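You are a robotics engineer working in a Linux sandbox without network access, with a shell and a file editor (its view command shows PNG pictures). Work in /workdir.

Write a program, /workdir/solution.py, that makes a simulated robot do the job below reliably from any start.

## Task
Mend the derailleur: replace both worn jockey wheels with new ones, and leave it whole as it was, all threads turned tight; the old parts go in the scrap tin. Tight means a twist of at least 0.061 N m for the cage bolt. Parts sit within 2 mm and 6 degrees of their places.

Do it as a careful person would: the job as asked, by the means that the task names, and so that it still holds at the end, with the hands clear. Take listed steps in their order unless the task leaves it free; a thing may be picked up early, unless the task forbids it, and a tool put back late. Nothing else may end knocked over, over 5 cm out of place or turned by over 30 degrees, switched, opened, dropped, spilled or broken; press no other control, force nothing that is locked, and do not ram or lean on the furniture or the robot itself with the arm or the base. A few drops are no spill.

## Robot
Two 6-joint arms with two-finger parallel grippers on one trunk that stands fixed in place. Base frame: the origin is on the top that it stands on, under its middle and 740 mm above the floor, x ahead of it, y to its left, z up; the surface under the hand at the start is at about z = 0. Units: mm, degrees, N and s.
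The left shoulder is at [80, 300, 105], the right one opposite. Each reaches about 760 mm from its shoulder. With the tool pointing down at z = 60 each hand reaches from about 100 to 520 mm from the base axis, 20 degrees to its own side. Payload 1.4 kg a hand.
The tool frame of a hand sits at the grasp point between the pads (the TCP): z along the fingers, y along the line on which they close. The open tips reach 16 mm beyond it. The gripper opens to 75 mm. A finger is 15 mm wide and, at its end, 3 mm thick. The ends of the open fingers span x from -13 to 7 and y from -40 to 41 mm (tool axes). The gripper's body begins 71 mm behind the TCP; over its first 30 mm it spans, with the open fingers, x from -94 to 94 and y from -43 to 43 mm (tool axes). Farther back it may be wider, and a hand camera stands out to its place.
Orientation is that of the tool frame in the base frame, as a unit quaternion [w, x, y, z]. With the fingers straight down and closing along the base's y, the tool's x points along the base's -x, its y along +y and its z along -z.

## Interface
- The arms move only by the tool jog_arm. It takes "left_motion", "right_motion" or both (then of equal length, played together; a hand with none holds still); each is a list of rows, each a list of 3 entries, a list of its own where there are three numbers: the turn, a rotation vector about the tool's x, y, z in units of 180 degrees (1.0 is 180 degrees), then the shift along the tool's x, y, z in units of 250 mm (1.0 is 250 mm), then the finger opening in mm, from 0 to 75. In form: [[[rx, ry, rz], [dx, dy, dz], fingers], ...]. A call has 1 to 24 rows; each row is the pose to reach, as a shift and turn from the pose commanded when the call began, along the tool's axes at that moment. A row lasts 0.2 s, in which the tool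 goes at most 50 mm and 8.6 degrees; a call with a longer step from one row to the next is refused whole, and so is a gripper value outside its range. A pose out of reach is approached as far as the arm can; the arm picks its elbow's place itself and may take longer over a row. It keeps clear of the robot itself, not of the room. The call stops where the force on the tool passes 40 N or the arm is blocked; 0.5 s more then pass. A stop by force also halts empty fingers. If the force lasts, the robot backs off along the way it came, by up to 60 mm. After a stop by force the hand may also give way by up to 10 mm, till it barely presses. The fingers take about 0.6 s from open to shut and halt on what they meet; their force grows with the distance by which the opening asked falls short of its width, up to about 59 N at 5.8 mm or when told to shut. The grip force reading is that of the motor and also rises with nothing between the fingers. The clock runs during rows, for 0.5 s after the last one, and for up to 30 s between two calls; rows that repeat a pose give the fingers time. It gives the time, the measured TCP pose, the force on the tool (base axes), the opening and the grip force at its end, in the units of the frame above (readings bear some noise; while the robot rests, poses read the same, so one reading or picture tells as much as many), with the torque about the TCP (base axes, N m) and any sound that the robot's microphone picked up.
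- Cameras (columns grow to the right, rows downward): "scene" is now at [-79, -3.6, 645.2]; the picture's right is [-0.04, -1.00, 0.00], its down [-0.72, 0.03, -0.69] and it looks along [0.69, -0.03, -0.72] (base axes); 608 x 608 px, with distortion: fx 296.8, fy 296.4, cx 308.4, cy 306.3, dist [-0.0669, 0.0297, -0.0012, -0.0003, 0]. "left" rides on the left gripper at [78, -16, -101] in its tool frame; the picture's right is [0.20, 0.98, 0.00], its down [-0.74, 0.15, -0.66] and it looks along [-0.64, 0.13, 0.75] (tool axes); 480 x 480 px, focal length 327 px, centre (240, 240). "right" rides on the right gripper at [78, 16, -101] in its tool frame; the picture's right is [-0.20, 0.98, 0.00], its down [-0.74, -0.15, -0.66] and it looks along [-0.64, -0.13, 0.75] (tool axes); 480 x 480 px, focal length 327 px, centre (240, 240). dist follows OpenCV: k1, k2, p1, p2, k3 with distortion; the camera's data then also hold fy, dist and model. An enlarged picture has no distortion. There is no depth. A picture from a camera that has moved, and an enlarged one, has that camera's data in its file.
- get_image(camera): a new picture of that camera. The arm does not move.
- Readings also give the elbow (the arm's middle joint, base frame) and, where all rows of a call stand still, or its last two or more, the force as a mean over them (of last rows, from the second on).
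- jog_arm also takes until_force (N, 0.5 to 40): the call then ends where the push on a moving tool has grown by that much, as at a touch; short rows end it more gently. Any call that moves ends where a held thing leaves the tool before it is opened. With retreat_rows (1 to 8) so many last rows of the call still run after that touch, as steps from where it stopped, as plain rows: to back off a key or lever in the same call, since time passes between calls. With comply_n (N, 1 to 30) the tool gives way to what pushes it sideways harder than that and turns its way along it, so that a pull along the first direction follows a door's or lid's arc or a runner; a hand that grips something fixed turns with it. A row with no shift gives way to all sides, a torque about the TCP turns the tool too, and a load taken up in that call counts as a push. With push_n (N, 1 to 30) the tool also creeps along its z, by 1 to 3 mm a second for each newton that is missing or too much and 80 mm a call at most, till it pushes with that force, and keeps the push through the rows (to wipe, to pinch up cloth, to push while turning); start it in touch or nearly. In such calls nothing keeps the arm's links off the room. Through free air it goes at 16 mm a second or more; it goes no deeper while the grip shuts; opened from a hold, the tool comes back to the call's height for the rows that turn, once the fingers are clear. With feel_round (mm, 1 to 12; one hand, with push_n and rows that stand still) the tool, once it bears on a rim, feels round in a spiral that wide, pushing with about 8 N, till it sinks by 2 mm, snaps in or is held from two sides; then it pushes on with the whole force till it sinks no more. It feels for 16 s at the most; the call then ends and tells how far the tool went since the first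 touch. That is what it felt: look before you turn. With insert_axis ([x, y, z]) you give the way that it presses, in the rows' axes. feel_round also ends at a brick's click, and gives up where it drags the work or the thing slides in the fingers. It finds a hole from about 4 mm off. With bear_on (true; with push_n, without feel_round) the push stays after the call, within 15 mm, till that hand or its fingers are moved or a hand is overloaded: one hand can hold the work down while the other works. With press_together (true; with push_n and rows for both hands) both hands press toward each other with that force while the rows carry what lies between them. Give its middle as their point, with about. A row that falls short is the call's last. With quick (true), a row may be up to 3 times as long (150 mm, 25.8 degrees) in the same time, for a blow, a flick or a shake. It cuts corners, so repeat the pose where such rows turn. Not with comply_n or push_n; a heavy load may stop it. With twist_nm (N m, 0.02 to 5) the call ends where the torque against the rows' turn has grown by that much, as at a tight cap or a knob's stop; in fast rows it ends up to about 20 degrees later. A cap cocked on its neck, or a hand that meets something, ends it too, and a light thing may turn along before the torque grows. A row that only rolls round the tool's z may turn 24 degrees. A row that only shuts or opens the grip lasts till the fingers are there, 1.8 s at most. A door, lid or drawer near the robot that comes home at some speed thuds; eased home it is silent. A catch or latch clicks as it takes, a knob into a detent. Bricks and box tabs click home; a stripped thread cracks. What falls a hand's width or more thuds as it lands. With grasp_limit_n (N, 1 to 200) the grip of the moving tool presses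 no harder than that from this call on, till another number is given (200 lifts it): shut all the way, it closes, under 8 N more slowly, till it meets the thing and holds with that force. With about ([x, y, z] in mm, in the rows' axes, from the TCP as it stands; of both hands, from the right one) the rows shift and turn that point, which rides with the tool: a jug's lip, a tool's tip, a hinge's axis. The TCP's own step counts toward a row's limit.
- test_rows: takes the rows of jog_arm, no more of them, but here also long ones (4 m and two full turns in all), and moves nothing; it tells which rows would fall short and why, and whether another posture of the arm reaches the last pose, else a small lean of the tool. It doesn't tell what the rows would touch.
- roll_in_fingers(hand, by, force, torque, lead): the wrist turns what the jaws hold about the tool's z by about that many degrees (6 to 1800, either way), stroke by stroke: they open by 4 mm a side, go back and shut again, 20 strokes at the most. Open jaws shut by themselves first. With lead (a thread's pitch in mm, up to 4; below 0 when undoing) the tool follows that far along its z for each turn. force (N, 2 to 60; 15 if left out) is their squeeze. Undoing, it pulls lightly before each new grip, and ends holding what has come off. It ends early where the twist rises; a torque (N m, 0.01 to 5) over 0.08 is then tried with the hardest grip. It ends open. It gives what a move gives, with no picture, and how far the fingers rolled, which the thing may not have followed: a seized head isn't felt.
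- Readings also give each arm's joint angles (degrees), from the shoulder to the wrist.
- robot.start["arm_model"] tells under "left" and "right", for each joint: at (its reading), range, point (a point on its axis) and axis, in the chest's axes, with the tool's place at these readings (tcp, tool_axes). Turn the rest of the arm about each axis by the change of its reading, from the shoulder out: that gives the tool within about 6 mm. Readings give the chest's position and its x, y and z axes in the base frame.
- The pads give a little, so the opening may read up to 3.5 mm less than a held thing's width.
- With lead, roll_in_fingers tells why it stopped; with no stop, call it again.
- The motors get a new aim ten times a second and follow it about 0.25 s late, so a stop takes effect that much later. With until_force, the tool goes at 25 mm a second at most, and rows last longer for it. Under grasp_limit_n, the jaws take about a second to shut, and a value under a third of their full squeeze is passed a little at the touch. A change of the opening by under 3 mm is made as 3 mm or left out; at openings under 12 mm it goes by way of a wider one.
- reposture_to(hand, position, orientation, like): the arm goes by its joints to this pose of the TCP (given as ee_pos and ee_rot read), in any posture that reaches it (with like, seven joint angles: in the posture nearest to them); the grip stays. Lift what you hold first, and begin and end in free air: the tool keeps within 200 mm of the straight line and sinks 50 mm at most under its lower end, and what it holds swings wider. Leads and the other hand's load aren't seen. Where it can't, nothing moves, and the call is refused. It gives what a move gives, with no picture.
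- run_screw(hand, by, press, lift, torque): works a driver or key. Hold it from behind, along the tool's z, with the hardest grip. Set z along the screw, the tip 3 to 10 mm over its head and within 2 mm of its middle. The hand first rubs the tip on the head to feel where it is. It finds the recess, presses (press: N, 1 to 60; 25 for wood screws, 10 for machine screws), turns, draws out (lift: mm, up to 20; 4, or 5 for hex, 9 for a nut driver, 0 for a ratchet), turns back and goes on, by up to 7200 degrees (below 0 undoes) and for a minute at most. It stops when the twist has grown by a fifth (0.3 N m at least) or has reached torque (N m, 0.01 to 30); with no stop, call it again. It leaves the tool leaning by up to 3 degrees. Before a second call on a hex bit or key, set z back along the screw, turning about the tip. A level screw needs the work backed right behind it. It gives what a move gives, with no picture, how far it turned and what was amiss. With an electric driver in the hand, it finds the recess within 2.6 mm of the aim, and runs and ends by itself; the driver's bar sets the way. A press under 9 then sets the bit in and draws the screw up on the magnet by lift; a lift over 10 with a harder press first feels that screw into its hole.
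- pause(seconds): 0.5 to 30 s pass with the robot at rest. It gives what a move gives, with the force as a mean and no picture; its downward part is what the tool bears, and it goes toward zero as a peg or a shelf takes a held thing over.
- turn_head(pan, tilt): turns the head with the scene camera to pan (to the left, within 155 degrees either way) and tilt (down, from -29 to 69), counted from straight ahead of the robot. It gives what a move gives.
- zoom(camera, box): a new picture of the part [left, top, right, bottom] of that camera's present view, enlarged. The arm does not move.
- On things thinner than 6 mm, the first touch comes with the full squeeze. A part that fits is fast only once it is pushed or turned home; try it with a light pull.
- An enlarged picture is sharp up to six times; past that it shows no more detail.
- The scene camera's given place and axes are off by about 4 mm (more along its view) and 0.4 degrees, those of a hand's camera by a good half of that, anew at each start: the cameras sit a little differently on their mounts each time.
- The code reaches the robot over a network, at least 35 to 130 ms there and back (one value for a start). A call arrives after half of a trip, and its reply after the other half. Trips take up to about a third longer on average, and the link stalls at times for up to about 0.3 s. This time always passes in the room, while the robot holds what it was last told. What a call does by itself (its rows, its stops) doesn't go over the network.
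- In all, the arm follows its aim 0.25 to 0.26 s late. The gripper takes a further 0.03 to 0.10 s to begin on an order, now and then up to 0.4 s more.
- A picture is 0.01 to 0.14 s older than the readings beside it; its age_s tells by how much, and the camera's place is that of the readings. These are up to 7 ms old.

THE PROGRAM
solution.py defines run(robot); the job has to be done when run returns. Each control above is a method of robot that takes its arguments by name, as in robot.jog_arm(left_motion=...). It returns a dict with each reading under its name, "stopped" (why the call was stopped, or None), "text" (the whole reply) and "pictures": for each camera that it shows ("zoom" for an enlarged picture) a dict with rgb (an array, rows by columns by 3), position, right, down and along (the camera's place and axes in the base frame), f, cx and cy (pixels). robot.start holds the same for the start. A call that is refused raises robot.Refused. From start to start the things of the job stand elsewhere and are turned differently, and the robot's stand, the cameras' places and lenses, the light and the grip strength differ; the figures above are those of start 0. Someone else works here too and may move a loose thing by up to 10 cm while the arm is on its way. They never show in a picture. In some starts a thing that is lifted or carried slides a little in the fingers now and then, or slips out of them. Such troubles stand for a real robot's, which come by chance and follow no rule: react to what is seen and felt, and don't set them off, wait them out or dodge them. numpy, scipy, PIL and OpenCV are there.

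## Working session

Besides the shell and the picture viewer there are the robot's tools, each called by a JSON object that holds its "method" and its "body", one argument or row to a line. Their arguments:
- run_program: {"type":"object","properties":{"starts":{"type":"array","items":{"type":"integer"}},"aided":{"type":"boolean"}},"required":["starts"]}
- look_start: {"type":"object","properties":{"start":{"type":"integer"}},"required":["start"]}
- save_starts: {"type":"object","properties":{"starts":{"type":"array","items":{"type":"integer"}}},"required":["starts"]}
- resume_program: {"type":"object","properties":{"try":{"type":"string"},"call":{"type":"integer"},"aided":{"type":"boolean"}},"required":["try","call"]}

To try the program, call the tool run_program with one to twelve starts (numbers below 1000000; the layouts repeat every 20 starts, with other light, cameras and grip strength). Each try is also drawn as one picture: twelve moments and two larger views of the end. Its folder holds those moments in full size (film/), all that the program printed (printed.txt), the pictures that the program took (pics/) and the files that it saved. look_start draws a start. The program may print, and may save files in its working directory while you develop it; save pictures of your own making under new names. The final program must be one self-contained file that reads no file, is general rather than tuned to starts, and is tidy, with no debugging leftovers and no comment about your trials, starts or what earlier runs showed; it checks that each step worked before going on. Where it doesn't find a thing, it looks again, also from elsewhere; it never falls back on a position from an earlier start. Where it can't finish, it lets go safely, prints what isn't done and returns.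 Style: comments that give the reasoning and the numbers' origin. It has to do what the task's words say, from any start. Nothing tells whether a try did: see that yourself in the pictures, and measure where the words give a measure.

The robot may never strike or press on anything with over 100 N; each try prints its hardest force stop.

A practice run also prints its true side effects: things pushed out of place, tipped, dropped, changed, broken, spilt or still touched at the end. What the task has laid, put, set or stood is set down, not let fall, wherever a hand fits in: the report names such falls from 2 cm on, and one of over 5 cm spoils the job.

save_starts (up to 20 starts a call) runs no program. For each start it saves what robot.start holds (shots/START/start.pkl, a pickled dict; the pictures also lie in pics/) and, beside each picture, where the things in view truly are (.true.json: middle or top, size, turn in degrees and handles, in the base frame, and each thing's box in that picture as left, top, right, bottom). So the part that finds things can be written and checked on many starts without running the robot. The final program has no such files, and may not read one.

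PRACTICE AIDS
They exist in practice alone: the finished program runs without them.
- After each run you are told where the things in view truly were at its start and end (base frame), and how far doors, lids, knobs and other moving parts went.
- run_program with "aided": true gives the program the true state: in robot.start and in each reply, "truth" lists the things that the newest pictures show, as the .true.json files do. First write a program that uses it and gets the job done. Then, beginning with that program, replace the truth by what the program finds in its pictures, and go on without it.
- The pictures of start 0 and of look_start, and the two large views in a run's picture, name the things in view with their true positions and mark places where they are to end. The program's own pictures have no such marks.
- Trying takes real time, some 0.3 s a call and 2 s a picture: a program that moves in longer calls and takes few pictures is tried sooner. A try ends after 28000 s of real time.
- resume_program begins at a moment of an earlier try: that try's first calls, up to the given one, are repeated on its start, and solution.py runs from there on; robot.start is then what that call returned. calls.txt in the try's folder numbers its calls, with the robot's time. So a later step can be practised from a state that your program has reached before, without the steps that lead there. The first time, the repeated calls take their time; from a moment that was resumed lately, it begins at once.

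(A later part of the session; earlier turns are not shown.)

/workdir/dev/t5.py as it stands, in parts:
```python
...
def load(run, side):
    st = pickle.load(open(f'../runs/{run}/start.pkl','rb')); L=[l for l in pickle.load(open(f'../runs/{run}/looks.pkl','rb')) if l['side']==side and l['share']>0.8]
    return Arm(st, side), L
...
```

```bash
cd /workdir/dev; cat p4_hand.py; cat devhooks.py
```

```text
# ----------------------------------------------------------------------------------------------
# Moving.
# ----------------------------------------------------------------------------------------------
class Trouble(Exception):
    """A step that could not be done."""


def camera_of(picture):
    axes = np.array([picture["right"], picture["down"], picture["along"]]).T
    return Pose(picture["position"], turn(turn_of(axes)))


def tips_at(place, z, yaw):
    """The tool's pose with the fingertips over a place, at a height, pointing straight down."""
    return Pose((place[0], place[1], z + TIP_Z), pointing_down(yaw))


class Hand:
    """One arm, steered by where its camera shows it to be rather than by where it reads."""

    # Degrees by which each link trails its motor (play in the gears) and, with sliding friction
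    # added, its command.  Both lie against the way that the joint last went.
    PLAY = vec(0.14, 0.02, 0.01, 0.04, 0.03, 0.06)
    TRAIL = vec(0.28, 0.42, 0.3, 0.25, 0.3, 0.26)

    def __init__(self, robot, side, bench):
        self.robot, self.side, self.bench = robot, side, bench
        self.arm = Arm(robot.start, side)
        self.mount = nominal_mount(side)
        self.q, self.heading = self.arm.at.copy(), np.zeros(6)
        self.read(robot.start)
        self.opening = 75.0
        # The commanded pose is never read out; it is followed by adding up the rows.  It begins
        # with the fingers straight down.  sag is command minus reading with no friction acting.
        self.command = Pose(self.reading.p, pointing_down(0))
        self.sag = self.command_q() - self.q
        # Kalman state: true minus read joint angles (degrees), the error of the board's pose as
        # this arm's foot has it, and the error of the tool's pose on the wrist.
        self.state = np.zeros(18)
        self.spread = block_diag(np.diag(vec(2, 2, 3, 4, 2, 3) ** 2), spread_of((10, 10, 1.5), 0.8), spread_of(0.4, 0.2))
        self.seen_at = None

    # -- where the hand is ----------------------------------------------------------------------
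    def read(self, reply):
        w, x, y, z = reply[self.side + "_ee_rot"]
        self.q = np.array(reply[self.side + "_joint angles"])[Arm.JOINTS]
        self.take_reading(Pose(reply[self.side + "_ee_pos"], Rotation.from_quat([x, y, z, w]).as_matrix()))
        self.width = reply[self.side + "_width"]
        self.force = np.array(reply[self.side + "_contact_force"])
        self.reply = reply

    def take_reading(self, pose):
        """The pose reads finer than the joint angles do, so they are worked back from it."""
        self.reading = pose
        self.q = self.joints_at(pose, self.q) - self.PLAY * self.heading

    def joints_at(self, pose, seed):
        q = self.arm.inverse(pose, seed)
        return seed if q is None else q

    def command_q(self):
        return self.joints_at(self.command, self.q)

    def pose_at(self, q, state):
        board, wrist = self.bench.board.stepped(state[6:12]), Pose().stepped(state[12:])
        return board.inverse() @ self.arm.forward(q + state[:6])[0] @ wrist

    @property
    def pose(self):
        """The tool's true pose in the board frame."""
        return self.pose_at(self.q, self.state)

    @property
    def tips(self):
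        return self.pose(vec(0, 0, TIP_Z))

    def joints_for(self, pose, seed=None):
        """The readings at which the tool truly has a pose; None where the arm cannot take it.

        Far out and high up the wrist's pitch runs out.  The tool then leans about its fingertips.
        """
        board, wrist = self.bench.board.stepped(self.state[6:12]), Pose().stepped(self.state[12:])
        goal, q = board @ pose @ wrist.inverse(), (self.q if seed is None else seed) + self.state[:6]
        for _ in range(8):
            q = self.arm.inverse(goal, q)
            if q is None:
                return None
            command = q - self.state[:6] + np.maximum(self.sag + self.TRAIL, 0.0)
            beyond = command[PITCH] - (self.arm.range[PITCH, 1] - 1.0)
            if beyond < 0.02:
                return q - self.state[:6] if self.arm.margin(q - self.state[:6] + self.sag) > 0.7 else None
            axes = turn(-np.radians(beyond) * self.arm.forward(q)[1][3:, PITCH]) @ goal.R
            goal = Pose(goal(vec(0, 0, TIP_Z)) - TIP_Z * axes[:, 2], axes)
        return None

    def lean(self, pose):
        """Degrees by which the tool must lean to be at a pose; 90 where it cannot be there."""
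        q = self.joints_for(pose, self.arm.aimed_at(self.bench.board @ pose))
        return 90.0 if q is None else np.degrees(norm(pose.step_to(self.pose_at(q, self.state))[3:]))

    def picture(self, box_=None):
        if box_ is None:
            picture = self.robot.get_image(camera=self.side)["pictures"][self.side]
        else:
            picture = self.robot.zoom(camera=self.side, box=box_)["pictures"]["zoom"]
        # The arm creeps on after a call; the picture's data hold the newest reading.
        self.take_reading(camera_of(picture) @ nominal_mount(self.side).inverse())
        return picture

    def view_of(self, picture):
        view = View(picture, self.pose @ self.mount)
        view.hide_fingers(self.pose, self.width)
        return view

    def zoom(self, point, half=20.0):
        """An enlarged view of what lies within half mm of a point."""
        local = (self.pose @ self.mount).inverse()(point)
        reach = float(np.clip(half * HAND_F / local[2], 40, 240))  # six times is as sharp as it gets
        u, v = np.clip(240 + HAND_F * local[:2] / local[2], reach, 480 - reach)
        return self.view_of(self.picture([round(edge) for edge in (u - reach, v - reach, u + reach, v + reach)]))

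    def look(self):
        """Takes a picture, finds the hand's pose over the board in it and learns from that."""
        view = self.view_of(self.picture())
        # Which way the play lies is not sure, and the arm bends otherwise as it goes along.
        moved = np.abs(self.q - self.seen_at).max() if self.seen_at is not None else 0.0
        self.spread[:6, :6] += np.diag((0.5 * self.PLAY + 0.04 + 0.001 * min(moved, 60)) ** 2)
        guess = view.camera
        slopes = np.array([guess.step_to(self.pose_at(self.q, self.state + 1e-4 * unit) @ self.mount) / 1e-4
                           for unit in np.eye(len(self.state))]).T
        spread = slopes @ self.spread @ slopes.T
        solids, others = self.bench.landmarks(self)
        for lost in ([True] if self.seen_at is None else [False, True]):
            view.camera = guess
            fit = find_camera(view, solids, others, spread * (4 if lost else 1), lost)
            change = guess.step_to(fit.pose)
            # A fit more than about seven spreads from the guess has caught on the wrong edges.
            if fit.agreeing >= 60 and fit.share > 0.6 and change @ np.linalg.solve(spread, change) < (200 if lost else 50):
                self.state += self.spread @ slopes.T @ np.linalg.solve(spread, change)
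                self.spread = np.linalg.inv(np.linalg.inv(self.spread) + slopes.T @ fit.information @ slopes)
                self.seen_at = self.q.copy()
                note_look(self, view, fit, guess, change @ np.linalg.solve(spread, change))  # DEV
                return view
        note_look(self, view, fit, guess, -change @ np.linalg.solve(spread, change))  # DEV
        return None

    # -- moving it ------------------------------------------------------------------------------
    def send(self, commands, opening=None, **options):
        """Plays commanded poses as rows; the reason for a stop, if there was one."""
        self.opening = self.opening if opening is None else float(opening)
        for first in range(0, len(commands), 24):
            batch, back = commands[first:first + 24], self.command.inverse()
            rows = [[list(turn_of(row.R) / np.pi), list(row.p / 250), self.opening] for row in (back @ c for c in batch)]
            reply = self.robot.jog_arm(**{self.side + "_motion": rows}, **options)
            note_send(self, batch, options, reply)  # DEV
            self.read(reply)
            self.command = batch[-1]
            if reply["stopped"] or "out of reach" in reply["text"]:
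                self.forget_command()
                return reply["stopped"] or "out of reach"
        return None

    def forget_command(self):
        """After a stop or a built-in move, the command is taken to lie where the arm rests."""
        self.command = self.arm.forward(self.q + self.sag)[0]

    def follow(self, poses, opening=None, idle=0.03, urge=0.0, **options):
        """Takes the tool through true poses, one to a row, each joint led by its friction."""
        q, last, commands = self.q, self.command, []
        lead, heading = self.command_q() - self.q, self.heading
        for pose in poses:
            goal = self.joints_for(pose, q)
            if goal is None:
                raise Trouble("the %s hand cannot reach %s" % (self.side, np.round(pose.p)))
            # A joint that has next to nothing to do keeps its command, so that it stays put.
            going = np.abs(goal - q) > idle
            heading = np.where(going, np.sign(goal - q), heading)
            lead = np.where(going, self.sag + (self.TRAIL + urge) * heading, lead)
            q = np.where(going, goal, q)
            command = self.arm.forward(q + lead)[0]
            step = last.step_to(command)
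            parts = int(max(norm(step[:3]) / 48, np.degrees(norm(step[3:])) / 8.4)) + 1
            commands += [last.stepped(step * (k + 1) / parts) for k in range(parts)]
            last = command
        self.heading = heading
        return self.send(commands + [last], opening, **options)

    def line(self, goal, speed=150.0, start=None):
        """Poses on the straight way to a goal, at a speed in mm/s; a row lasts 0.2 s."""
        start = start or self.pose
        step = start.step_to(goal)
        count = int(max(norm(step[:3]) / (0.2 * speed), np.degrees(norm(step[3:])) / 7)) + 1
        return [start.stepped(step * (k + 1) / count) for k in range(count)]

    def glide(self, poses, opening=None, **options):
        """A move through free air; how far the joints that slid fall short tells their sag."""
        before = self.q
        stopped = self.follow(poses, opening, **options)
        if not stopped:
            short = self.joints_for(poses[-1]) - self.q
            self.sag += np.where(np.abs(self.q - before) > 0.2, np.clip(0.5 * short, -0.6, 0.6), 0.0)
        return stopped

    def move(self, goal, speed=150.0, opening=None, **options):
        return self.glide(self.line(goal, speed), opening, **options)

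    def miss(self, goal):
        return self.tips - goal(vec(0, 0, TIP_Z))

    def settle(self, goal, across=0.8, height=1.0, tries=8):
        """Nudges the hand till its fingertips are that near a goal.

        A joint sticks, then jumps, and lands some 0.15 degrees at random; so only the joints
        that are off are sent again, and those that stuck are urged on a little harder.
        """
        urge = np.zeros(6)
        for _ in range(tries):
            note_settle(self, goal)  # DEV
            miss, before = self.miss(goal), self.q
            if norm(miss[:2]) < across and abs(miss[2]) < height:
                return True
            off = np.abs(self.joints_for(goal) - before)
            idle = min(0.2, 0.6 * off[:5].max())
            self.glide([goal], idle=idle, urge=urge)
            urge = np.where((off > idle) & (np.abs(self.q - before) < 0.4 * off), urge + 0.1, 0.0)
        return False

    def fingers(self, opening, **options):
        return self.send([self.command] * 2, opening, **options)

# ---- development hooks ----
import pickle, time as _time
np.set_printoptions(precision=2, suppress=True, linewidth=200)
LOOKS = []
VERBOSE = 1
def say(*a):
    with open('dev.txt', 'a') as f: print(*a, file=f)
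def draw(view, fits, name):
    im = cv2.resize(view.rgb, None, fx=2, fy=2, interpolation=cv2.INTER_CUBIC)
    for fit in fits:
        if hasattr(fit, 'pixels'):
            for u, g in zip(fit.pixels, fit.agree):
                cv2.circle(im, tuple(int(v) for v in np.round((u * 2 + .5) * 16)), 22, (0, 255, 0) if g else (255, 0, 255), -1, cv2.LINE_AA, 4)
    cv2.imwrite(name, im[..., ::-1], [cv2.IMWRITE_JPEG_QUALITY, 90])
def note_look(hand, view, fit, guess, chi):
    n = len(LOOKS); tip = hand.mount.inverse()(vec(0, 0, TIP_Z))
    LOOKS.append(dict(side=hand.side, f=view.f, centre=view.centre, p=view.camera.p, R=view.camera.R, mp=hand.mount.p, mR=hand.mount.R, width=hand.width, q=hand.q, t=hand.reply['time'], info=fit.information, n=fit.agreeing, share=fit.share, heading=hand.heading.copy(), bp=hand.bench.board.p, bR=hand.bench.board.R))
    if VERBOSE > 0 or chi < 0 or chi > 20: say('  look', n, hand.side, 't', hand.reply['time'], 'fit', fit.agreeing, round(fit.share, 2), 'tip', fit.pose(tip), 'surprise', fit.pose(tip) - guess(tip), 'yaw %.1f tilt %.1f' % (hand.pose.yaw, hand.pose.tilt), 'chi %.0f' % chi)
    draw(view, [fit], 'look%03d.jpg' % n)
def note_settle(hand, goal):
    if VERBOSE > 1: say('    settle', hand.pose(vec(0, 0, TIP_Z)) - goal(vec(0, 0, TIP_Z)), 'qerr', hand.joints_for(goal) - hand.q, 'sag', hand.sag)
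def show(hand, tag=''):
    r = hand.reply
    say(tag, hand.side[0], 't', r['time'], 'tip', hand.pose(vec(0, 0, TIP_Z)), 'yaw %.1f tilt %.1f' % (hand.pose.yaw, hand.pose.tilt), 'w', hand.width, 'grip', r[hand.side + '_gripper_force'], 'F', hand.force, 'T', r[hand.side + '_wrist_torque'], r['stopped'] or '', extra(r))
def extra(r):
    return ' | '.join(l for l in r['text'].split('\n') if not l.startswith(('left_', 'right_', 'time', 'chest', 'head', 'left joints', 'right joints')))
def truth(robot, *names, cam='scene', box=None):
    r = robot.get_image(camera=cam) if box is None else robot.zoom(camera=cam, box=box)
    for o in r.get('truth', []):
        if 'centre' in o and any(n in o['name'] for n in names): say('   truth', o['name'], o['centre'], o['yaw'], o['tilt'])
SENDS = []
def note_send(hand, batch, options, reply):
    CALLS[1] = reply['time']; q0 = hand.q.copy(); c0 = hand.command_q(); cs = []; c = c0
    for b in batch: c = hand.joints_at(b, c); cs.append(c)
    hand.read(reply)
    SENDS.append(dict(side=hand.side, q0=q0, c0=c0, cs=np.array(cs), q1=hand.q.copy(), t=reply['time'], opt=options, w=hand.width, F=hand.force, T=reply[hand.side + '_wrist_torque'], stopped=reply['stopped']))
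def save():
    pickle.dump(SENDS, open('sends.pkl', 'wb'))
    pickle.dump(LOOKS, open('looks.pkl', 'wb'))

CALLS = [0, 0]
class Counted:
    def __init__(self, robot): self._r = robot; self.start = robot.start; self.Refused = robot.Refused
    def __getattr__(self, name):
        f = getattr(self._r, name)
        def g(**k):
            r = f(**k); CALLS[0] += 1
            if 'truth' in r: self.truth = r['truth']
            return r
        return g
def checkpoint(name, robot, obj):
    class P(pickle.Pickler):
        def persistent_id(self, o):
            if o is robot: return 'robot'
            if isinstance(o, type) and globals().get(o.__name__) is o and o.__module__ == Pose.__module__: return o.__name__
            if isinstance(o, Solid): return None
    with open('ck_%s.pkl' % name, 'wb') as f: P(f).dump((CALLS[0], obj))
    say('CHECKPOINT', name, 'call', CALLS[0])
def restore(path, robot):
    class U(pickle.Unpickler):
        def persistent_load(self, i): return robot if i == 'robot' else globals()[i]
    CALLS[0], obj = U(open(path, 'rb')).load()
    return obj
```

```bash
cd /workdir/dev; cat e5.py; echo ------; cat e10a.py; echo ------; cat e10.py; echo ------; cat e11.py; echo -----; cat e12a.py; echo -----; cat e13.py; echo ----; cat lib2.py; cat t9.py
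```

```text
class Bench:
    def __init__(self, robot):
        b = [o for o in robot.start['truth'] if 'job board' in o['name']][0]['centre']
        self.board = Pose((b[0] + 8, b[1] - 6, 0))
        self.things = {'plate': (PLATE, PLATE_HOME), 'tin': (TIN, Pose((45, -215, 9)))}
        for i in (0, 1):
            self.things['worn', i] = (WORN, Pose((*POSTS[i], 50))); self.things['new', i] = (NEW, Pose((*PEGS[i], 25))); self.things['bolt', i] = (BOLT, Pose((*POSTS[i], 57)))
    def landmarks(self, hand):
        return FIXTURES + DERAILLEUR + [s for m, p in self.things.values() for s in placed(m, p)], DRIVER
def tip_at(x, y, z, yaw): return tips_at((x, y), z, yaw)
def arc(x, y, z0, z1, a, b, step=7.5):
    n = int(abs(b - a) / step) + 1
    return [tip_at(x, y, z0 + (z1 - z0) * (k + 1) / n, a + (b - a) * (k + 1) / n) for k in range(n)]
def start_hand(robot, bench, side):
    H = Hand(robot, side, bench)
    fit = find_mount(robot.start['pictures'][side], side, H.width); H.mount = fit.pose
    say('mount', fit.agreeing, fit.share, H.mount.p - nominal_mount(side).p)
    return H
------
def strokes(H, X, Y, A, B, z, count, look=(0, 1), dz=.4):
    for k in range(count):
        H.glide(arc(X, Y, z + 4, z + 4, H.pose.yaw, A + 45 * np.sign(B - A)) + arc(X, Y, z + 4, z + 1, A + 45 * np.sign(B - A), A), opening=19)
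        if k in look: H.look()
        ok = H.settle(tip_at(X, Y, z, A), 1.5, 1.0)
        H.fingers(0, grasp_limit_n=30)
        H.follow(arc(X, Y, z, z + dz, A, B)); z += dz
        if k in look: H.look()
        if k < count - 1: H.fingers(19)
    return z
------
def strokes(H, X, Y, A, B, z, count, look=(0, 1), dz=.4):
    for k in range(count):
        H.glide(arc(X, Y, z + 4, z + 4, H.pose.yaw, A + 45 * np.sign(B - A)) + arc(X, Y, z + 4, z + 1, A + 45 * np.sign(B - A), A), opening=19)
        if k in look: H.look()
        ok = H.settle(tip_at(X, Y, z, A), 1.5, 1.0)
        H.fingers(0, grasp_limit_n=30)
        H.follow(arc(X, Y, z, z + dz, A, B)); z += dz
        if k in look: H.look()
        if k < count - 1: H.fingers(19)
    return z
def stow(robot, H, X, Y, z, hole, yaw):
    H.follow(arc(X, Y, z, z, H.pose.yaw, H.pose.yaw - 1)); H.look(); show(H, 'grip')
    held = H.pose.inverse()(vec(X, Y, 55.8)); say('bolt tip in tool', held)
    H.move(H.pose.shifted(z=12), 30); show(H, 'lifted'); H.zoom(H.tips - vec(0, 0, 8), 18); truth(robot, 'bolt', 'plate', cam=H.side)
    def over(z): R = pointing_down(yaw); return Pose(vec(*hole, z) - R @ held, R)
    H.move(Pose(H.pose.p, pointing_down(yaw))); H.move(over(66)); H.move(over(36), 60); H.look()
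    H.settle(over(31), .5); H.look(); H.settle(over(31), .5); H.zoom(vec(*hole, 27), 18); show(H, 'hover')
    H.follow(H.line(over(19), 15)); show(H, 'in'); say('tip', H.pose(held)); H.zoom(vec(*hole, 27), 18); truth(robot, 'bolt', cam=H.side)
    H.fingers(16); H.move(H.pose.shifted(z=15), 40); H.zoom(vec(*hole, 27), 18); truth(robot, 'bolt', cam=H.side)
    H.move(H.pose.shifted(z=35))
def run(robot):
    robot = Counted(robot)
    try:
        bench, H, z = restore('/workdir/runs/011_start0/ck_s10.pkl', robot)
        z = strokes(H, -40, -36, -40, 140, z, 3, look=())
        stow(robot, H, -40, -36, z, (-95, -129), 45)
        bench.things.pop(('bolt', 0))
        H.move(tip_at(-40, 0, 80, 50)); H.look(); H.zoom(vec(-40, -36, 58), 18); H.move(tip_at(-40, 36, 72, 50)); H.look()
        z = strokes(H, -40, 36, -15, 115, 59.6, 18, dz=.29)
        checkpoint('b2', robot, (bench, H, z))
        stow(robot, H, -40, 36, z, (-95, -101), 50)
        bench.things.pop(('bolt', 1))
        checkpoint('bolts', robot, (bench, H))
    finally: save()
------
def insert(H, held, hole, top, yaw, press=3.0):
    R = pointing_down(yaw); hole = vec(*hole)
    def over(xy, z): return Pose(vec(*xy, z) - R @ held, R)
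    log = []
    for attempt in range(6):
        n = CALLS[0]; H.settle(over(hole, top + 2.5), .6, 1.3, 5); log.append('[%d]' % (CALLS[0] - n))
        H.follow(H.line(over(hole, top - press), 12))
        push = np.zeros(2)
        for k in range(5):
            at = H.pose(held); miss = at[:2] - hole; log.append('(%.1f %.1f z%.1f F%.0f)' % (*miss, at[2] - top, H.force[2]))
            if at[2] < top - 1.6: say('   IN', *log); return True
            push = 0.6 * push - miss / max(norm(miss), .3) * 1.0
            H.follow([over(hole + push, top - press - .5 * k)])
        H.glide([over(hole, top + 3)])
    say('   FAIL', *log)
def run(robot):
    global VERBOSE; VERBOSE = 0
    robot = Counted(robot)
    try:
        bench, H, z = restore('/workdir/runs/012_start0/ck_b2.pkl', robot)
        H.look(); held = H.pose.inverse()(vec(-40, 36, 54.9)); say(held)
        H.move(H.pose.shifted(z=12), 30); hole = (-95, -101); rng = np.random.default_rng(0)
        H.move(tip_at(*hole, 80, 50))
        for k in range(14):
            yaw = rng.uniform(10, 90)
            H.move(tip_at(hole[0] + rng.uniform(-15, 15), hole[1] + rng.uniform(-15, 15), 58, yaw), 60)
            H.move(tip_at(*hole, 44, yaw), 40); H.look()
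            insert(H, held, hole, 27, yaw); H.move(H.pose.shifted(z=12), 30)
        H.move(tip_at(*hole, 44, 50), 40); H.look(); insert(H, held, hole, 27, 50)
        H.follow(H.line(H.pose.shifted(z=19 - H.pose(held)[2]), 15)); show(H)
        H.fingers(16); H.move(H.pose.shifted(z=15), 40); truth(robot, 'bolt', cam=H.side)
        H.move(H.pose.shifted(z=35)); bench.things.pop(('bolt', 1))
        checkpoint('bolts', robot, (bench, H))
    finally: save()
-----
def pick(robot, H, xy, z, yaw, opening, force, *names):
    H.move(tip_at(*xy, max(z + 15, 70), yaw), opening=opening); H.look()
    H.move(tip_at(*xy, z + 8, yaw), 50); H.settle(tip_at(*xy, z + 8, yaw), .8, 2)
    H.move(tip_at(*xy, z, yaw), 25); H.settle(tip_at(*xy, z, yaw), 1.2, .8); show(H, 'at')
    H.fingers(0, grasp_limit_n=force); H.look(); show(H, 'shut'); H.zoom(H.tips, 32); truth(robot, *names, cam=H.side)
    return H.pose
-----
def insert(H, held, hole, top, R, depth, need):
    hole = vec(*hole)
    def over(xy, z): return Pose(vec(*xy, z) - R @ held, R)
    H.move(over(hole, top + 8), 50); H.look()
    for attempt in range(6):
        H.settle(over(hole, top + 2.5), .6, 1.3, 6)
        H.follow(H.line(over(hole, top - depth), 12)); at = H.pose(held); H.look(); at2 = H.pose(held)
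        say('   landed', at - vec(*hole, top), at2 - vec(*hole, top), H.force)
        if at2[2] < top - need: return True
        H.glide([over(hole, top + 3)])
def run(robot):
    global VERBOSE; VERBOSE = 0
    robot = Counted(robot)
    try:
        bench, H = restore('/workdir/runs/014_start0/ck_bare.pkl', robot)
        robot.start = pickle.load(open('/workdir/shots/0/start.pkl', 'rb')); L = start_hand(robot, bench, 'left')
        L.move(Pose(bench.board.inverse()(vec(280, 290, 135)), pointing_down(0))); L.move(tip_at(-70, 150, 100, -45)); L.look()
        def wheel(L, i, yaw, yaw2):
            g = pick(robot, L, PEGS[i], 21.5, yaw, 62, 25, 'red'); bench.things.pop(('new', i)); held = g.inverse()(vec(*PEGS[i], 21)); say('held', held)
            L.move(L.pose.shifted(z=20), 20); show(L, 'up'); L.zoom(L.tips, 32); truth(robot, 'red', cam=L.side)
            L.move(tip_at(*PEGS[i], 72, yaw)); show(L, 'high'); L.move(tip_at(*POSTS[i], 72, yaw2))
            insert(L, held, POSTS[i], 56, pointing_down(yaw2), 11, 7); truth(robot, 'red', cam=L.side)
            L.fingers(60); L.move(L.pose.shifted(z=25), 50); L.zoom(vec(*POSTS[i], 52), 32); truth(robot, 'red', cam=L.side)
        wheel(L, 1, -40, -55)
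        L.move(tip_at(-70, 150, 100, -45)); L.move(Pose(bench.board.inverse()(vec(220, 340, 140)), pointing_down(0)))
        H.move(tip_at(-70, 0, 85, 55)); wheel(H, 0, 60, 60)
        H.move(tip_at(-84, -215, 80, 90))
        g = pick(robot, H, (-84, -214), 19, 90, 30, 25, 'plate'); held = g.inverse()(vec(-84, -214, 20))
        H.move(tip_at(-84, -215, 75, 90), 60); H.move(tip_at(-40, 0, 75, 90)); H.look()
        checkpoint('plate', robot, (bench, H, L, held))
        insert(H, held, (-40, -.5), 56, pointing_down(90), 4.5, 1.2); H.zoom(H.tips, 50); truth(robot, 'plate', 'cage der', cam='right')
        H.fingers(28); H.move(H.pose.shifted(z=20), 50); H.zoom(vec(-40, -36, 58), 18); truth(robot, 'plate', cam='right')
        H.move(tip_at(-40, 50, 75, 90)); H.zoom(vec(-40, 36, 58), 18)
        checkpoint('plated', robot, (bench, H, L))
    finally: save()
----
import pickle, glob, json, os
exec(open('/workdir/dev/p1_geo.py').read()); exec(open('/workdir/dev/p2_model.py').read()); exec(open('/workdir/dev/p3_vis.py').read())
np.set_printoptions(precision=2, suppress=True, linewidth=200)
def zoom_view(run, n, look):
    d=f'/workdir/runs/{run}'; l=pickle.load(open(d+'/looks.pkl','rb'))[look]
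    j=json.load(open(f'{d}/pics/{n:03d}_zoom.json')); j['rgb']=cv2.imread(f'{d}/pics/{n:03d}_zoom.png')[...,::-1].copy()
    v=View(j,Pose(l['p'],l['R'])); v.tool=v.camera@Pose(l['mp'],l['mR']).inverse(); v.hide_fingers(v.tool,l['width']); return v
def rectify(v, c, z, half=28, s=14):
    g=(np.arange(2*half*s)+.5)/s-half; X,Y=np.meshgrid(g,g)
    P=np.stack([c[0]-Y,c[1]-X,np.full_like(X,z)],-1); u=v.project(P).astype(np.float32)
    return cv2.remap(v.rgb,u[...,0],u[...,1],cv2.INTER_CUBIC)
exec(open('lib2.py').read())
import time
def drawn(v,f,name):
    im=cv2.resize(v.rgb,None,fx=2,fy=2,interpolation=cv2.INTER_CUBIC)
    for u,g in zip(getattr(f,'pixels',[]),getattr(f,'agree',[])): cv2.circle(im,tuple(int(x) for x in np.round((u*2+.5)*16)),34,(0,255,0) if g else (255,0,255),-1,cv2.LINE_AA,4)
    cv2.imwrite(f'../pics/{name}.png',im[...,::-1])
T=np.arange(-16,17,4)
cases=[('016_start0',594,9,NEW,(-70,145,25),T),('016_start0',531,2,NEW,(-70,230,25),T),('016_start0',731,26,PLATE,(-40,-3,61),(0,)),
 ('014_start0',450,4,WORN,(-40,-36,50),T),('014_start0',505,11,POST,(-40,-36,56),(0,)),('014_start0',508,12,POST,(-40,36,56),(0,)),
 ('012_start0',140,2,BOLT,(-95,-129,30),(0,)),('012_start0',152,3,PLATE,(-40,0,58),(0,)),('014_start0',422,1,PLATE,(-40,0,58),(0,))]
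if __name__=='__main__':
  for k,(run,n,l,shape,p,turns) in enumerate(cases):
    v=zoom_view(run,n,l); t=time.time()
    f=find_part(v,shape,Pose(p),spread_of((3,3,.3),(1,1,3 if len(turns)>1 or shape is PLATE else .01)),(),turns,4)
    print(run,n,f.agreeing,round(f.share,2),f.pose.p,np.degrees(turn_of(f.pose.R)),'%.2fs'%(time.time()-t)); drawn(v,f,'f%d'%k)
```

View /workdir/start0/pics/000_scene.png

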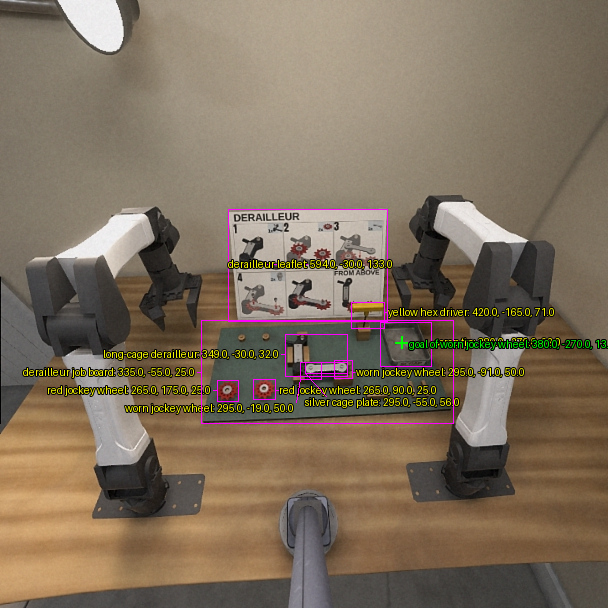

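```bash
cd /workdir; ls pics | head -80; ls runs; ls runs/016_start0 | head -50; cat runs/016_start0/dev.txt | tail -40
```

```text
all.png
f0.png
f1.png
f2.png
f3.png
f4.png
f5.png
f6.png
f7.png
f8.png
m.png
001_start0
003_start0
004_start0
005_start0
006_start1
006_start2
006_start3
006_start4
007_start0
008_start0
009_start1
009_start13
009_start6
010_start0
010_start6
011_start0
012_start0
013_start0
014_start0
015_start0
016_start0
calls.txt
ck_plate.pkl
ck_plated.pkl
dev.txt
film
film.png
look000.jpg
look001.jpg
look002.jpg
look003.jpg
look004.jpg
look005.jpg
look006.jpg
look007.jpg
look008.jpg
look009.jpg
look010.jpg
look011.jpg
look012.jpg
look013.jpg
look014.jpg
look015.jpg
look016.jpg
look017.jpg
look018.jpg
look019.jpg
look020.jpg
look021.jpg
look022.jpg
look023.jpg
look024.jpg
look025.jpg
look026.jpg
looks.pkl
pics
printed.txt
sends.pkl
solution.py
   landed [-0.1  -1.53 -1.69] [ 0.64 -1.55 -1.31] [ 1.6 -3.6  5.2]
   landed [-1.93 -0.53 -9.69] [-0.9  -0.12 -9.73] [ 0.4 -2.6  1. ]
   truth red jockey wheel [265.0, 90.0, 25.0] -90.0 0
   truth red jockey wheel [295.0, -20.0, 51.0] -103.0 1
   truth red jockey wheel [265.0, 90.0, 25.0] -90.0 0
   truth red jockey wheel [295.0, -20.0, 50.0] -103.0 0
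at r t 823.6 tip [-70.5  144.3   21.98] yaw 59.9 tilt 0.2 w 62.8 grip 0.1 F [ 0.3 -1.3 -1.1] T [0.03, -0.01, -0.04]  
shut r t 825.5 tip [-70.67 144.62  22.91] yaw 60.1 tilt 0.1 w 47.6 grip 22.2 F [-0.6 -1.   0.4] T [0.02, -0.02, 0.0]  
   truth red jockey wheel [265.0, 90.0, 25.0] -90.0 0
   truth red jockey wheel [295.0, -20.0, 50.0] -103.0 0
held [-0.66 -0.39 16.91]
up r t 827.8 tip [-68.42 146.23  44.49] yaw 60.1 tilt 0.6 w 47.6 grip 22.3 F [-0.3 -0.5  1.4] T [0.01, -0.03, 0.02]  
   truth red jockey wheel [268.0, 90.0, 47.0] -90.0 1
   truth red jockey wheel [295.0, -20.0, 50.0] -103.0 0
high r t 829.0 tip [-68.02 145.24  71.01] yaw 60.1 tilt 5.0 w 47.6 grip 22.1 F [4.8 7.3 2.5] T [-0.07, 0.03, 0.01]  
   landed [ 2.42  2.27 -2.63] [ 2.4   2.31 -2.01] [2.7 2.1 5.9]
   landed [ 0.79  1.5  -2.66] [ 1.31  1.06 -2.55] [2.3 2.5 5.1]
   landed [ 0.72  0.41 -3.39] [ 0.98  0.39 -3.11] [0.9 1.3 5.3]
   landed [ 1.65  1.47 -2.52] [ 1.65  1.46 -2.34] [2.5 1.8 6.1]
   landed [ 1.75  2.56 -2.41] [ 2.01  2.1  -2.28] [2.3 2.7 6.5]
   landed [ 0.8   1.45 -3.17] [ 1.28  1.08 -2.98] [1.8 2.4 7. ]
   truth red jockey wheel [296.0, -90.0, 63.0] -87.0 27
   truth red jockey wheel [295.0, -20.0, 50.0] -103.0 0
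   truth red jockey wheel [295.0, -90.0, 57.0] -92.0 25
   truth red jockey wheel [295.0, -20.0, 50.0] -103.0 0
at r t 898.3 tip [ -84.01 -214.59   19.23] yaw 90.1 tilt 0.1 w 29.6 grip 0.1 F [ 1.5  0.6 -1.4] T [0.02, -0.02, -0.02]  
  look 18 right t 900.1 fit 67 0.52 tip [ -83.1  -212.84   19.02] surprise [-0.17  2.36 -0.28] yaw 89.6 tilt 0.3 chi -28
shut r t 900.1 tip [ -82.93 -215.2    19.29] yaw 89.6 tilt 0.3 w 15.2 grip 21.9 F [-1.1 -1.3  0.6] T [0.01, 0.0, 0.02]  
   truth silver cage plate [252.0, -269.0, 22.0] -90.0 0
CHECKPOINT plate call 618
   landed [ 0.76  0.23 -0.03] [ 0.87 -0.51  0.12] [4.1 3.3 5.8]
   landed [ 0.21  0.55 -0.19] [ 0.64 -0.05  0.01] [1.6 2.9 5.1]
   landed [1.25 0.25 0.13] [1.41 0.   0.03] [2.4 2.8 4.4]
   landed [ 0.34  1.02 -0.24] [ 0.68  0.92 -0.05] [1.5 0.7 4.6]
   landed [-1.22 -1.39 -0.06] [-1.01 -2.04  0.14] [1.7 2.  4.4]
   landed [ 0.09  0.29 -0.45] [ 0.45 -0.3  -0.03] [2.6 2.9 5. ]
   truth silver cage plate [294.0, -59.0, 59.0] -90.0 1
   truth long-cage derailleur [349.0, -31.0, 32.0] -90.0 0
   truth silver cage plate [294.0, -59.0, 58.0] -90.0 0
CHECKPOINT plated call 680
```

```bash
cd /workdir; cat shots/0/pics/*scene*.true.json | head -150; ls shots/0 shots/0/pics
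```

```text
{"time_s": 0.0, "things": [{"name": "red jockey wheel", "centre": [265.0, 90.0, 25.0], "size": [48.0, 48.0, 8.0], "yaw": -90.0, "tilt": 0, "foot_top_z": [21.0, 29.0], "box": [253, 379, 275, 399]}, {"name": "red jockey wheel", "centre": [265.0, 175.0, 25.0], "size": [48.0, 48.0, 8.0], "yaw": -90.0, "tilt": 0, "foot_top_z": [21.0, 29.0], "box": [217, 380, 238, 401]}, {"name": "silver cage plate", "centre": [295.0, -55.0, 56.0], "size": [96.0, 24.0, 4.0], "yaw": -90.0, "tilt": 0, "foot_top_z": [54.0, 58.0], "box": [305, 362, 347, 373]}, {"name": "worn jockey wheel", "centre": [295.0, -19.0, 50.0], "size": [48.0, 48.0, 8.0], "yaw": -90.0, "tilt": 0, "foot_top_z": [46.0, 54.0], "box": [300, 362, 321, 379]}, {"name": "worn jockey wheel", "centre": [295.0, -91.0, 50.0], "size": [48.0, 48.0, 8.0], "yaw": -90.0, "tilt": 0, "foot_top_z": [46.0, 54.0], "box": [334, 360, 352, 378]}, {"name": "scrap tin", "top": [380.0, -270.0, 13.0], "size": [94.0, 119.0], "yaw": -90.0}, {"name": "scrap tin", "centre": [380.0, -270.0, 22.0], "size": [100.0, 125.0, 26.0], "yaw": -90.0, "tilt": 0, "foot_top_z": [9.0, 35.0], "box": [380, 322, 431, 366]}, {"name": "yellow hex driver", "centre": [420.0, -165.0, 71.0], "size": [78.0, 17.0, 124.0], "yaw": -90.0, "tilt": 0, "foot_top_z": [9.0, 133.0], "box": [351, 302, 384, 328]}, {"name": "derailleur job board", "centre": [335.0, -55.0, 25.0], "size": [560.0, 270.0, 49.0], "yaw": -90.0, "tilt": 0, "foot_top_z": [0.0, 49.0], "box": [201, 320, 453, 423]}, {"name": "long-cage derailleur", "centre": [349.0, -30.0, 32.0], "size": [149.0, 135.0, 47.0], "yaw": -90.0, "tilt": 0, "foot_top_z": [9.0, 56.0], "box": [285, 334, 347, 376]}, {"name": "derailleur leaflet", "centre": [594.0, -30.0, 133.0], "size": [420.0, 193.0, 265.0], "yaw": -91.0, "tilt": 0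, "foot_top_z": [0.0, 265.0], "box": [228, 209, 387, 321]}]}shots/0:
pics
start.pkl

shots/0/pics:
000_left.json
000_left.png
000_left.true.json
000_right.json
000_right.png
000_right.true.json
000_scene.json
000_scene.png
000_scene.true.json
```

```bash
cd /workdir; cat dev/mont.py; ls runs/016_start0/pics | tr '\n' ' '; echo; ls runs/014_start0/pics | tr '\n' ' '; echo; tail -5 runs/016_start0/calls.txt | cut -c1-200
```

```text
import sys,glob
from PIL import Image, ImageDraw
def mont(files,out,cols=3,size=480):
    rows=(len(files)+cols-1)//cols
    W=Image.new('RGB',(cols*size,rows*size))
    for i,f in enumerate(files):
        im=Image.open(f).convert('RGB'); im.thumbnail((size,size)) if max(im.size)>size else None
        ImageDraw.Draw(im).text((3,3),f.split('/')[-1],fill=(255,255,0))
        W.paste(im,((i%cols)*size,(i//cols)*size))
    W.save(out)
if __name__=='__main__':
    mont(sys.argv[3:],'/workdir/pics/m.png',int(sys.argv[1]),int(sys.argv[2]))
515_left.json 515_left.png 517_left.json 517_left.png 530_left.json 530_left.png 531_zoom.json 531_zoom.png 532_left.json 532_left.png 534_zoom.json 534_zoom.png 535_left.json 535_left.png 539_left.json 539_left.png 543_left.json 543_left.png 553_left.json 553_left.png 562_left.json 562_left.png 569_left.json 569_left.png 570_left.json 570_left.png 573_zoom.json 573_zoom.png 574_left.json 574_left.png 579_right.json 579_right.png 593_right.json 593_right.png 594_zoom.json 594_zoom.png 595_right.json 595_right.png 597_zoom.json 597_zoom.png 598_right.json 598_right.png 602_right.json 602_right.png 609_right.json 609_right.png 618_right.json 618_right.png 627_right.json 627_right.png 637_right.json 637_right.png 646_right.json 646_right.png 654_right.json 654_right.png 656_right.json 656_right.png 659_zoom.json 659_zoom.png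 660_right.json 660_right.png 663_right.json 663_right.png 670_right.json 670_right.png 671_zoom.json 671_zoom.png 672_right.json 672_right.png 675_right.json 675_right.png 677_right.json 677_right.png 686_right.json 686_right.png 695_right.json 695_right.png 704_right.json 704_right.png 713_right.json 713_right.png 722_right.json 722_right.png 729_right.json 729_right.png 731_zoom.json 731_zoom.png 732_right.json 732_right.png 736_zoom.json 736_zoom.png 737_right.json 737_right.png 739_zoom.json 739_zoom.png 
408_right.json 408_right.png 421_right.json 421_right.png 422_zoom.json 422_zoom.png 423_right.json 423_right.png 425_zoom.json 425_zoom.png 426_right.json 426_right.png 430_right.json 430_right.png 437_zoom.json 437_zoom.png 438_right.json 438_right.png 441_right.json 441_right.png 449_right.json 449_right.png 450_zoom.json 450_zoom.png 451_right.json 451_right.png 453_zoom.json 453_zoom.png 454_right.json 454_right.png 459_right.json 459_right.png 463_right.json 463_right.png 464_right.json 464_right.png 469_right.json 469_right.png 484_right.json 484_right.png 485_zoom.json 485_zoom.png 486_right.json 486_right.png 488_zoom.json 488_zoom.png 489_right.json 489_right.png 494_right.json 494_right.png 498_right.json 498_right.png 499_right.json 499_right.png 504_right.json 504_right.png 505_zoom.json 505_zoom.png 507_right.json 507_right.png 508_zoom.json 508_zoom.png 
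676 959.6 s jog_arm
677 959.6 s zoom
678 959.8 s get_image
679 961.0 s jog_arm
680 961.0 s zoom
```

```bash
cd /workdir; R=runs/016_start0/pics; Q=runs/014_start0/pics; python3 dev/mont.py 3 480 $R/573_zoom.png $R/677_right.png $R/731_zoom.png $R/736_zoom.png $Q/505_zoom.png $Q/494_right.png $R/534_zoom.png $R/602_right.png $Q/463_right.png
```

```text
(no output)
```

View /workdir/pics/m.png

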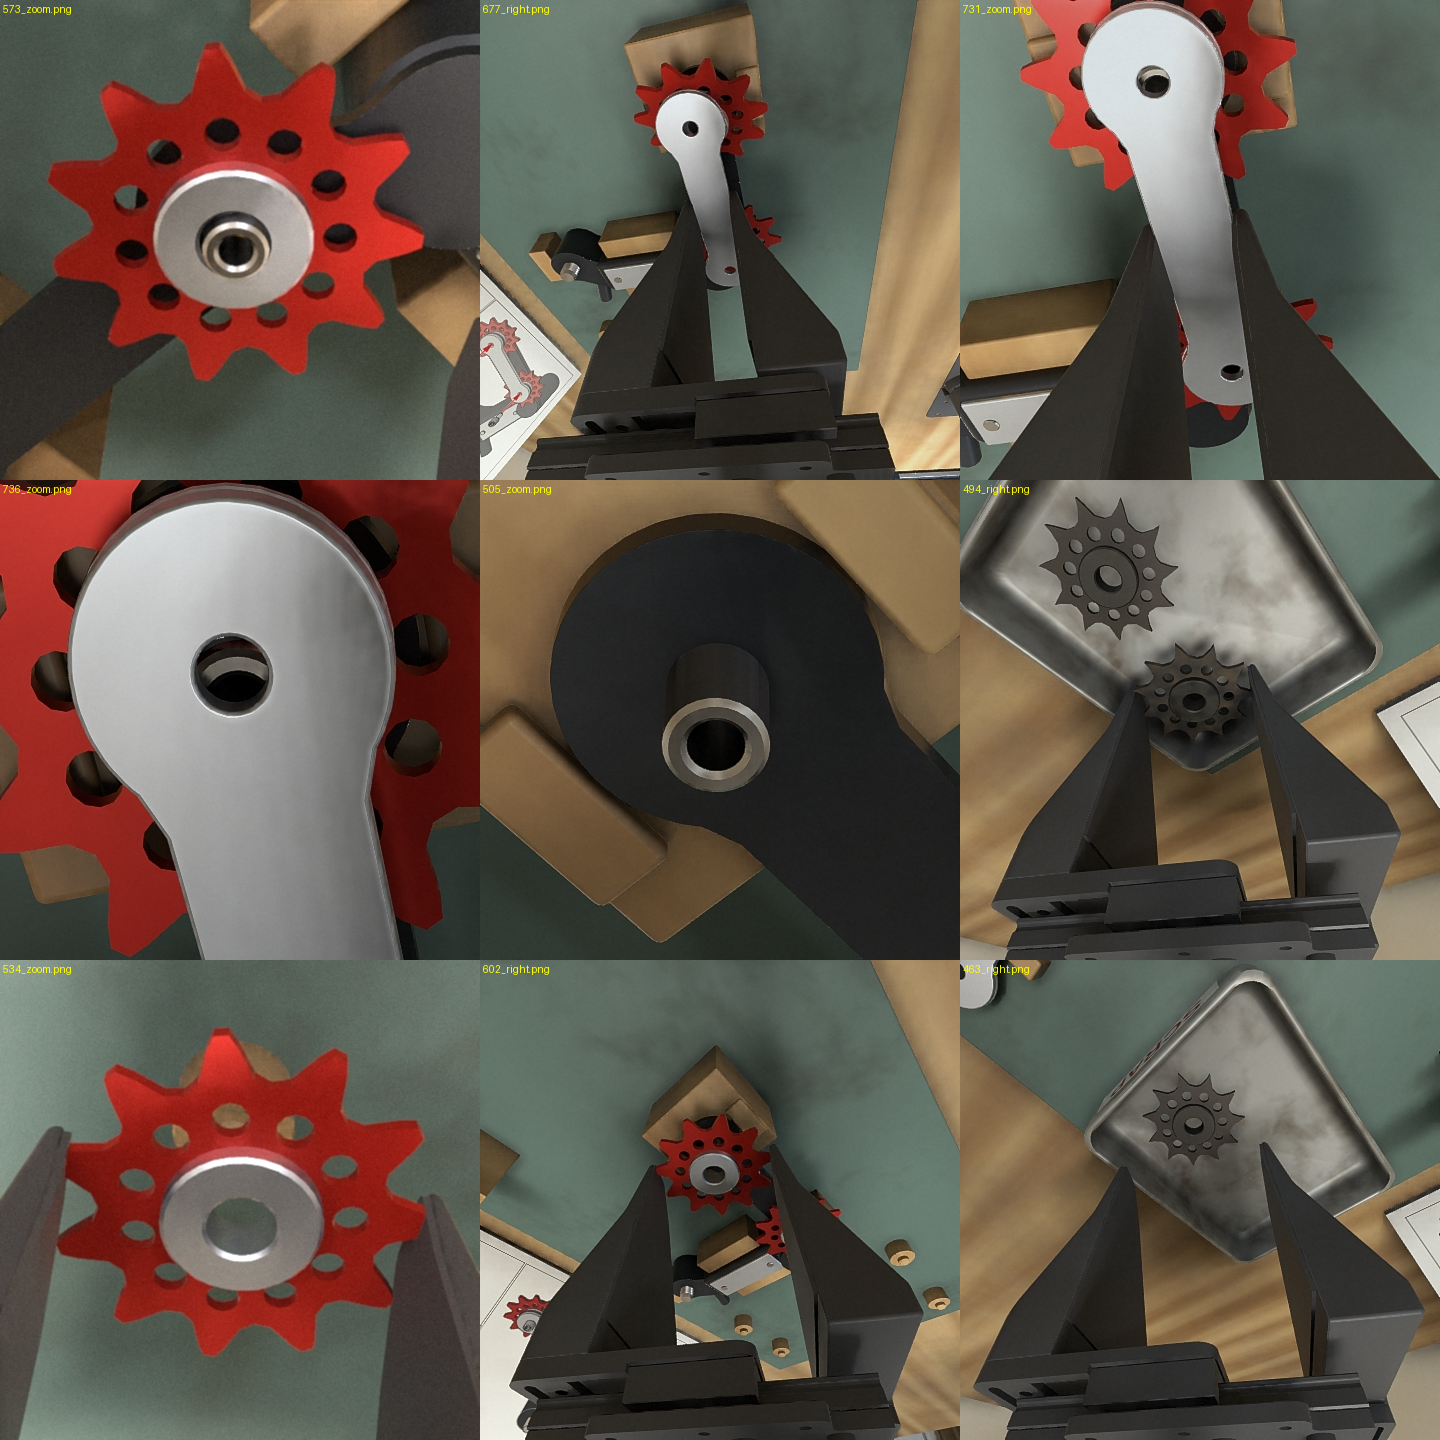

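```bash
cd /workdir; python3 - <<'E'
import json,glob,cv2,numpy as np
for s in range(20):
    T=json.load(open(f'shots/{s}/pics/000_scene.true.json'))['things']
    b=[o for o in T if 'job board' in o['name']][0]['centre']
    out=[]
    for o in T:
        if 'centre' in o and any(k in o['name'] for k in('tin','leaflet','driver')):
            out.append('%s %s y%s'%(o['name'].split()[-1],(o['centre'][0]-b[0],o['centre'][1]-b[1],o['centre'][2]),o['yaw']))
    print(s,b[:2],*out, [o['name'] for o in T if not any(k in o['name'] for k in ('tin','leaflet','driver','wheel','board','plate','cage der'))])
ims=[]
for s in (13,14,12,18,6,3):
    im=cv2.imread(f'shots/{s}/pics/000_scene.png')[280:470,150:480]; ims.append(cv2.resize(im,None,fx=2.2,fy=2.2,interpolation=cv2.INTER_CUBIC))
cv2.imwrite('pics/m.png',np.vstack([np.hstack(ims[i:i+2]) for i in (0,2,4)]))
E
```

```text
0 [335.0, -55.0] tin (45.0, -215.0, 22.0) y-90.0 driver (85.0, -110.0, 71.0) y-90.0 leaflet (259.0, 25.0, 133.0) y-91.0 []
1 [335.0, -5.0] tin (45.0, -215.0, 22.0) y-90.0 driver (85.0, -110.0, 71.0) y-90.0 leaflet (259.0, -24.0, 133.0) y-87.0 []
2 [335.0, -5.0] tin (45.0, -215.0, 22.0) y-90.0 driver (85.0, -110.0, 71.0) y-90.0 leaflet (267.0, -5.0, 133.0) y-93.0 []
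3 [335.0, -5.0] tin (45.0, -215.0, 22.0) y-90.0 driver (85.0, -110.0, 71.0) y-90.0 leaflet (270.0, -18.0, 133.0) y-90.0 []
4 [335.0, -5.0] tin (45.0, -215.0, 22.0) y-90.0 driver (85.0, -110.0, 71.0) y-90.0 leaflet (255.0, 32.0, 133.0) y-91.0 []
5 [335.0, -5.0] tin (45.0, -215.0, 22.0) y-90.0 driver (85.0, -110.0, 71.0) y-90.0 leaflet (256.0, 24.0, 133.0) y-92.0 []
6 [335.0, 45.0] tin (45.0, -215.0, 22.0) y-90.0 driver (85.0, -110.0, 71.0) y-90.0 leaflet (250.0, 0.0, 133.0) y-90.0 []
7 [335.0, 45.0] tin (45.0, -215.0, 22.0) y-90.0 driver (85.0, -110.0, 71.0) y-90.0 leaflet (256.0, 3.0, 133.0) y-89.0 []
8 [335.0, -5.0] tin (45.0, -215.0, 22.0) y-90.0 driver (85.0, -110.0, 71.0) y-90.0 leaflet (268.0, -37.0, 133.0) y-90.0 []
9 [335.0, 45.0] tin (45.0, -215.0, 22.0) y-90.0 driver (85.0, -110.0, 71.0) y-90.0 leaflet (268.0, 35.0, 133.0) y-93.0 []
10 [335.0, -5.0] tin (45.0, -215.0, 22.0) y-90.0 driver (85.0, -110.0, 71.0) y-90.0 leaflet (278.0, -30.0, 133.0) y-89.0 []
11 [335.0, -5.0] tin (45.0, -215.0, 22.0) y-90.0 driver (85.0, -110.0, 71.0) y-90.0 leaflet (264.0, 7.0, 133.0) y-93.0 []
12 [335.0, -105.0] tin (45.0, -215.0, 22.0) y-90.0 driver (85.0, -110.0, 71.0) y-90.0 leaflet (256.0, 30.0, 133.0) y-88.0 []
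13 [285.0, -55.0] driver (85.0, -110.0, 71.0) y-90.0 tin (-5.0, -127.0, 22.0) y-177.0 leaflet (247.0, 31.0, 133.0) y-90.0 []
14 [285.0, -55.0] driver (85.0, -110.0, 71.0) y-90.0 tin (-25.0, -134.0, 22.0) y-95.0 leaflet (267.0, 24.0, 133.0) y-91.0 []
15 [335.0, -55.0] tin (45.0, -215.0, 22.0) y-90.0 driver (85.0, -110.0, 71.0) y-90.0 leaflet (262.0, -3.0, 133.0) y-93.0 []
16 [335.0, 45.0] tin (45.0, -215.0, 22.0) y-90.0 driver (85.0, -110.0, 71.0) y-90.0 leaflet (251.0, 7.0, 133.0) y-91.0 []
17 [335.0, 45.0] tin (45.0, -215.0, 22.0) y-90.0 driver (85.0, -110.0, 71.0) y-90.0 leaflet (263.0, 11.0, 133.0) y-89.0 []
18 [285.0, -5.0] tin (45.0, -215.0, 22.0) y-90.0 driver (85.0, -110.0, 71.0) y-90.0 leaflet (266.0, -24.0, 133.0) y-89.0 []
19 [335.0, -5.0] tin (45.0, -215.0, 22.0) y-90.0 driver (85.0, -110.0, 71.0) y-90.0 leaflet (271.0, 0.0, 133.0) y-91.0 []
```

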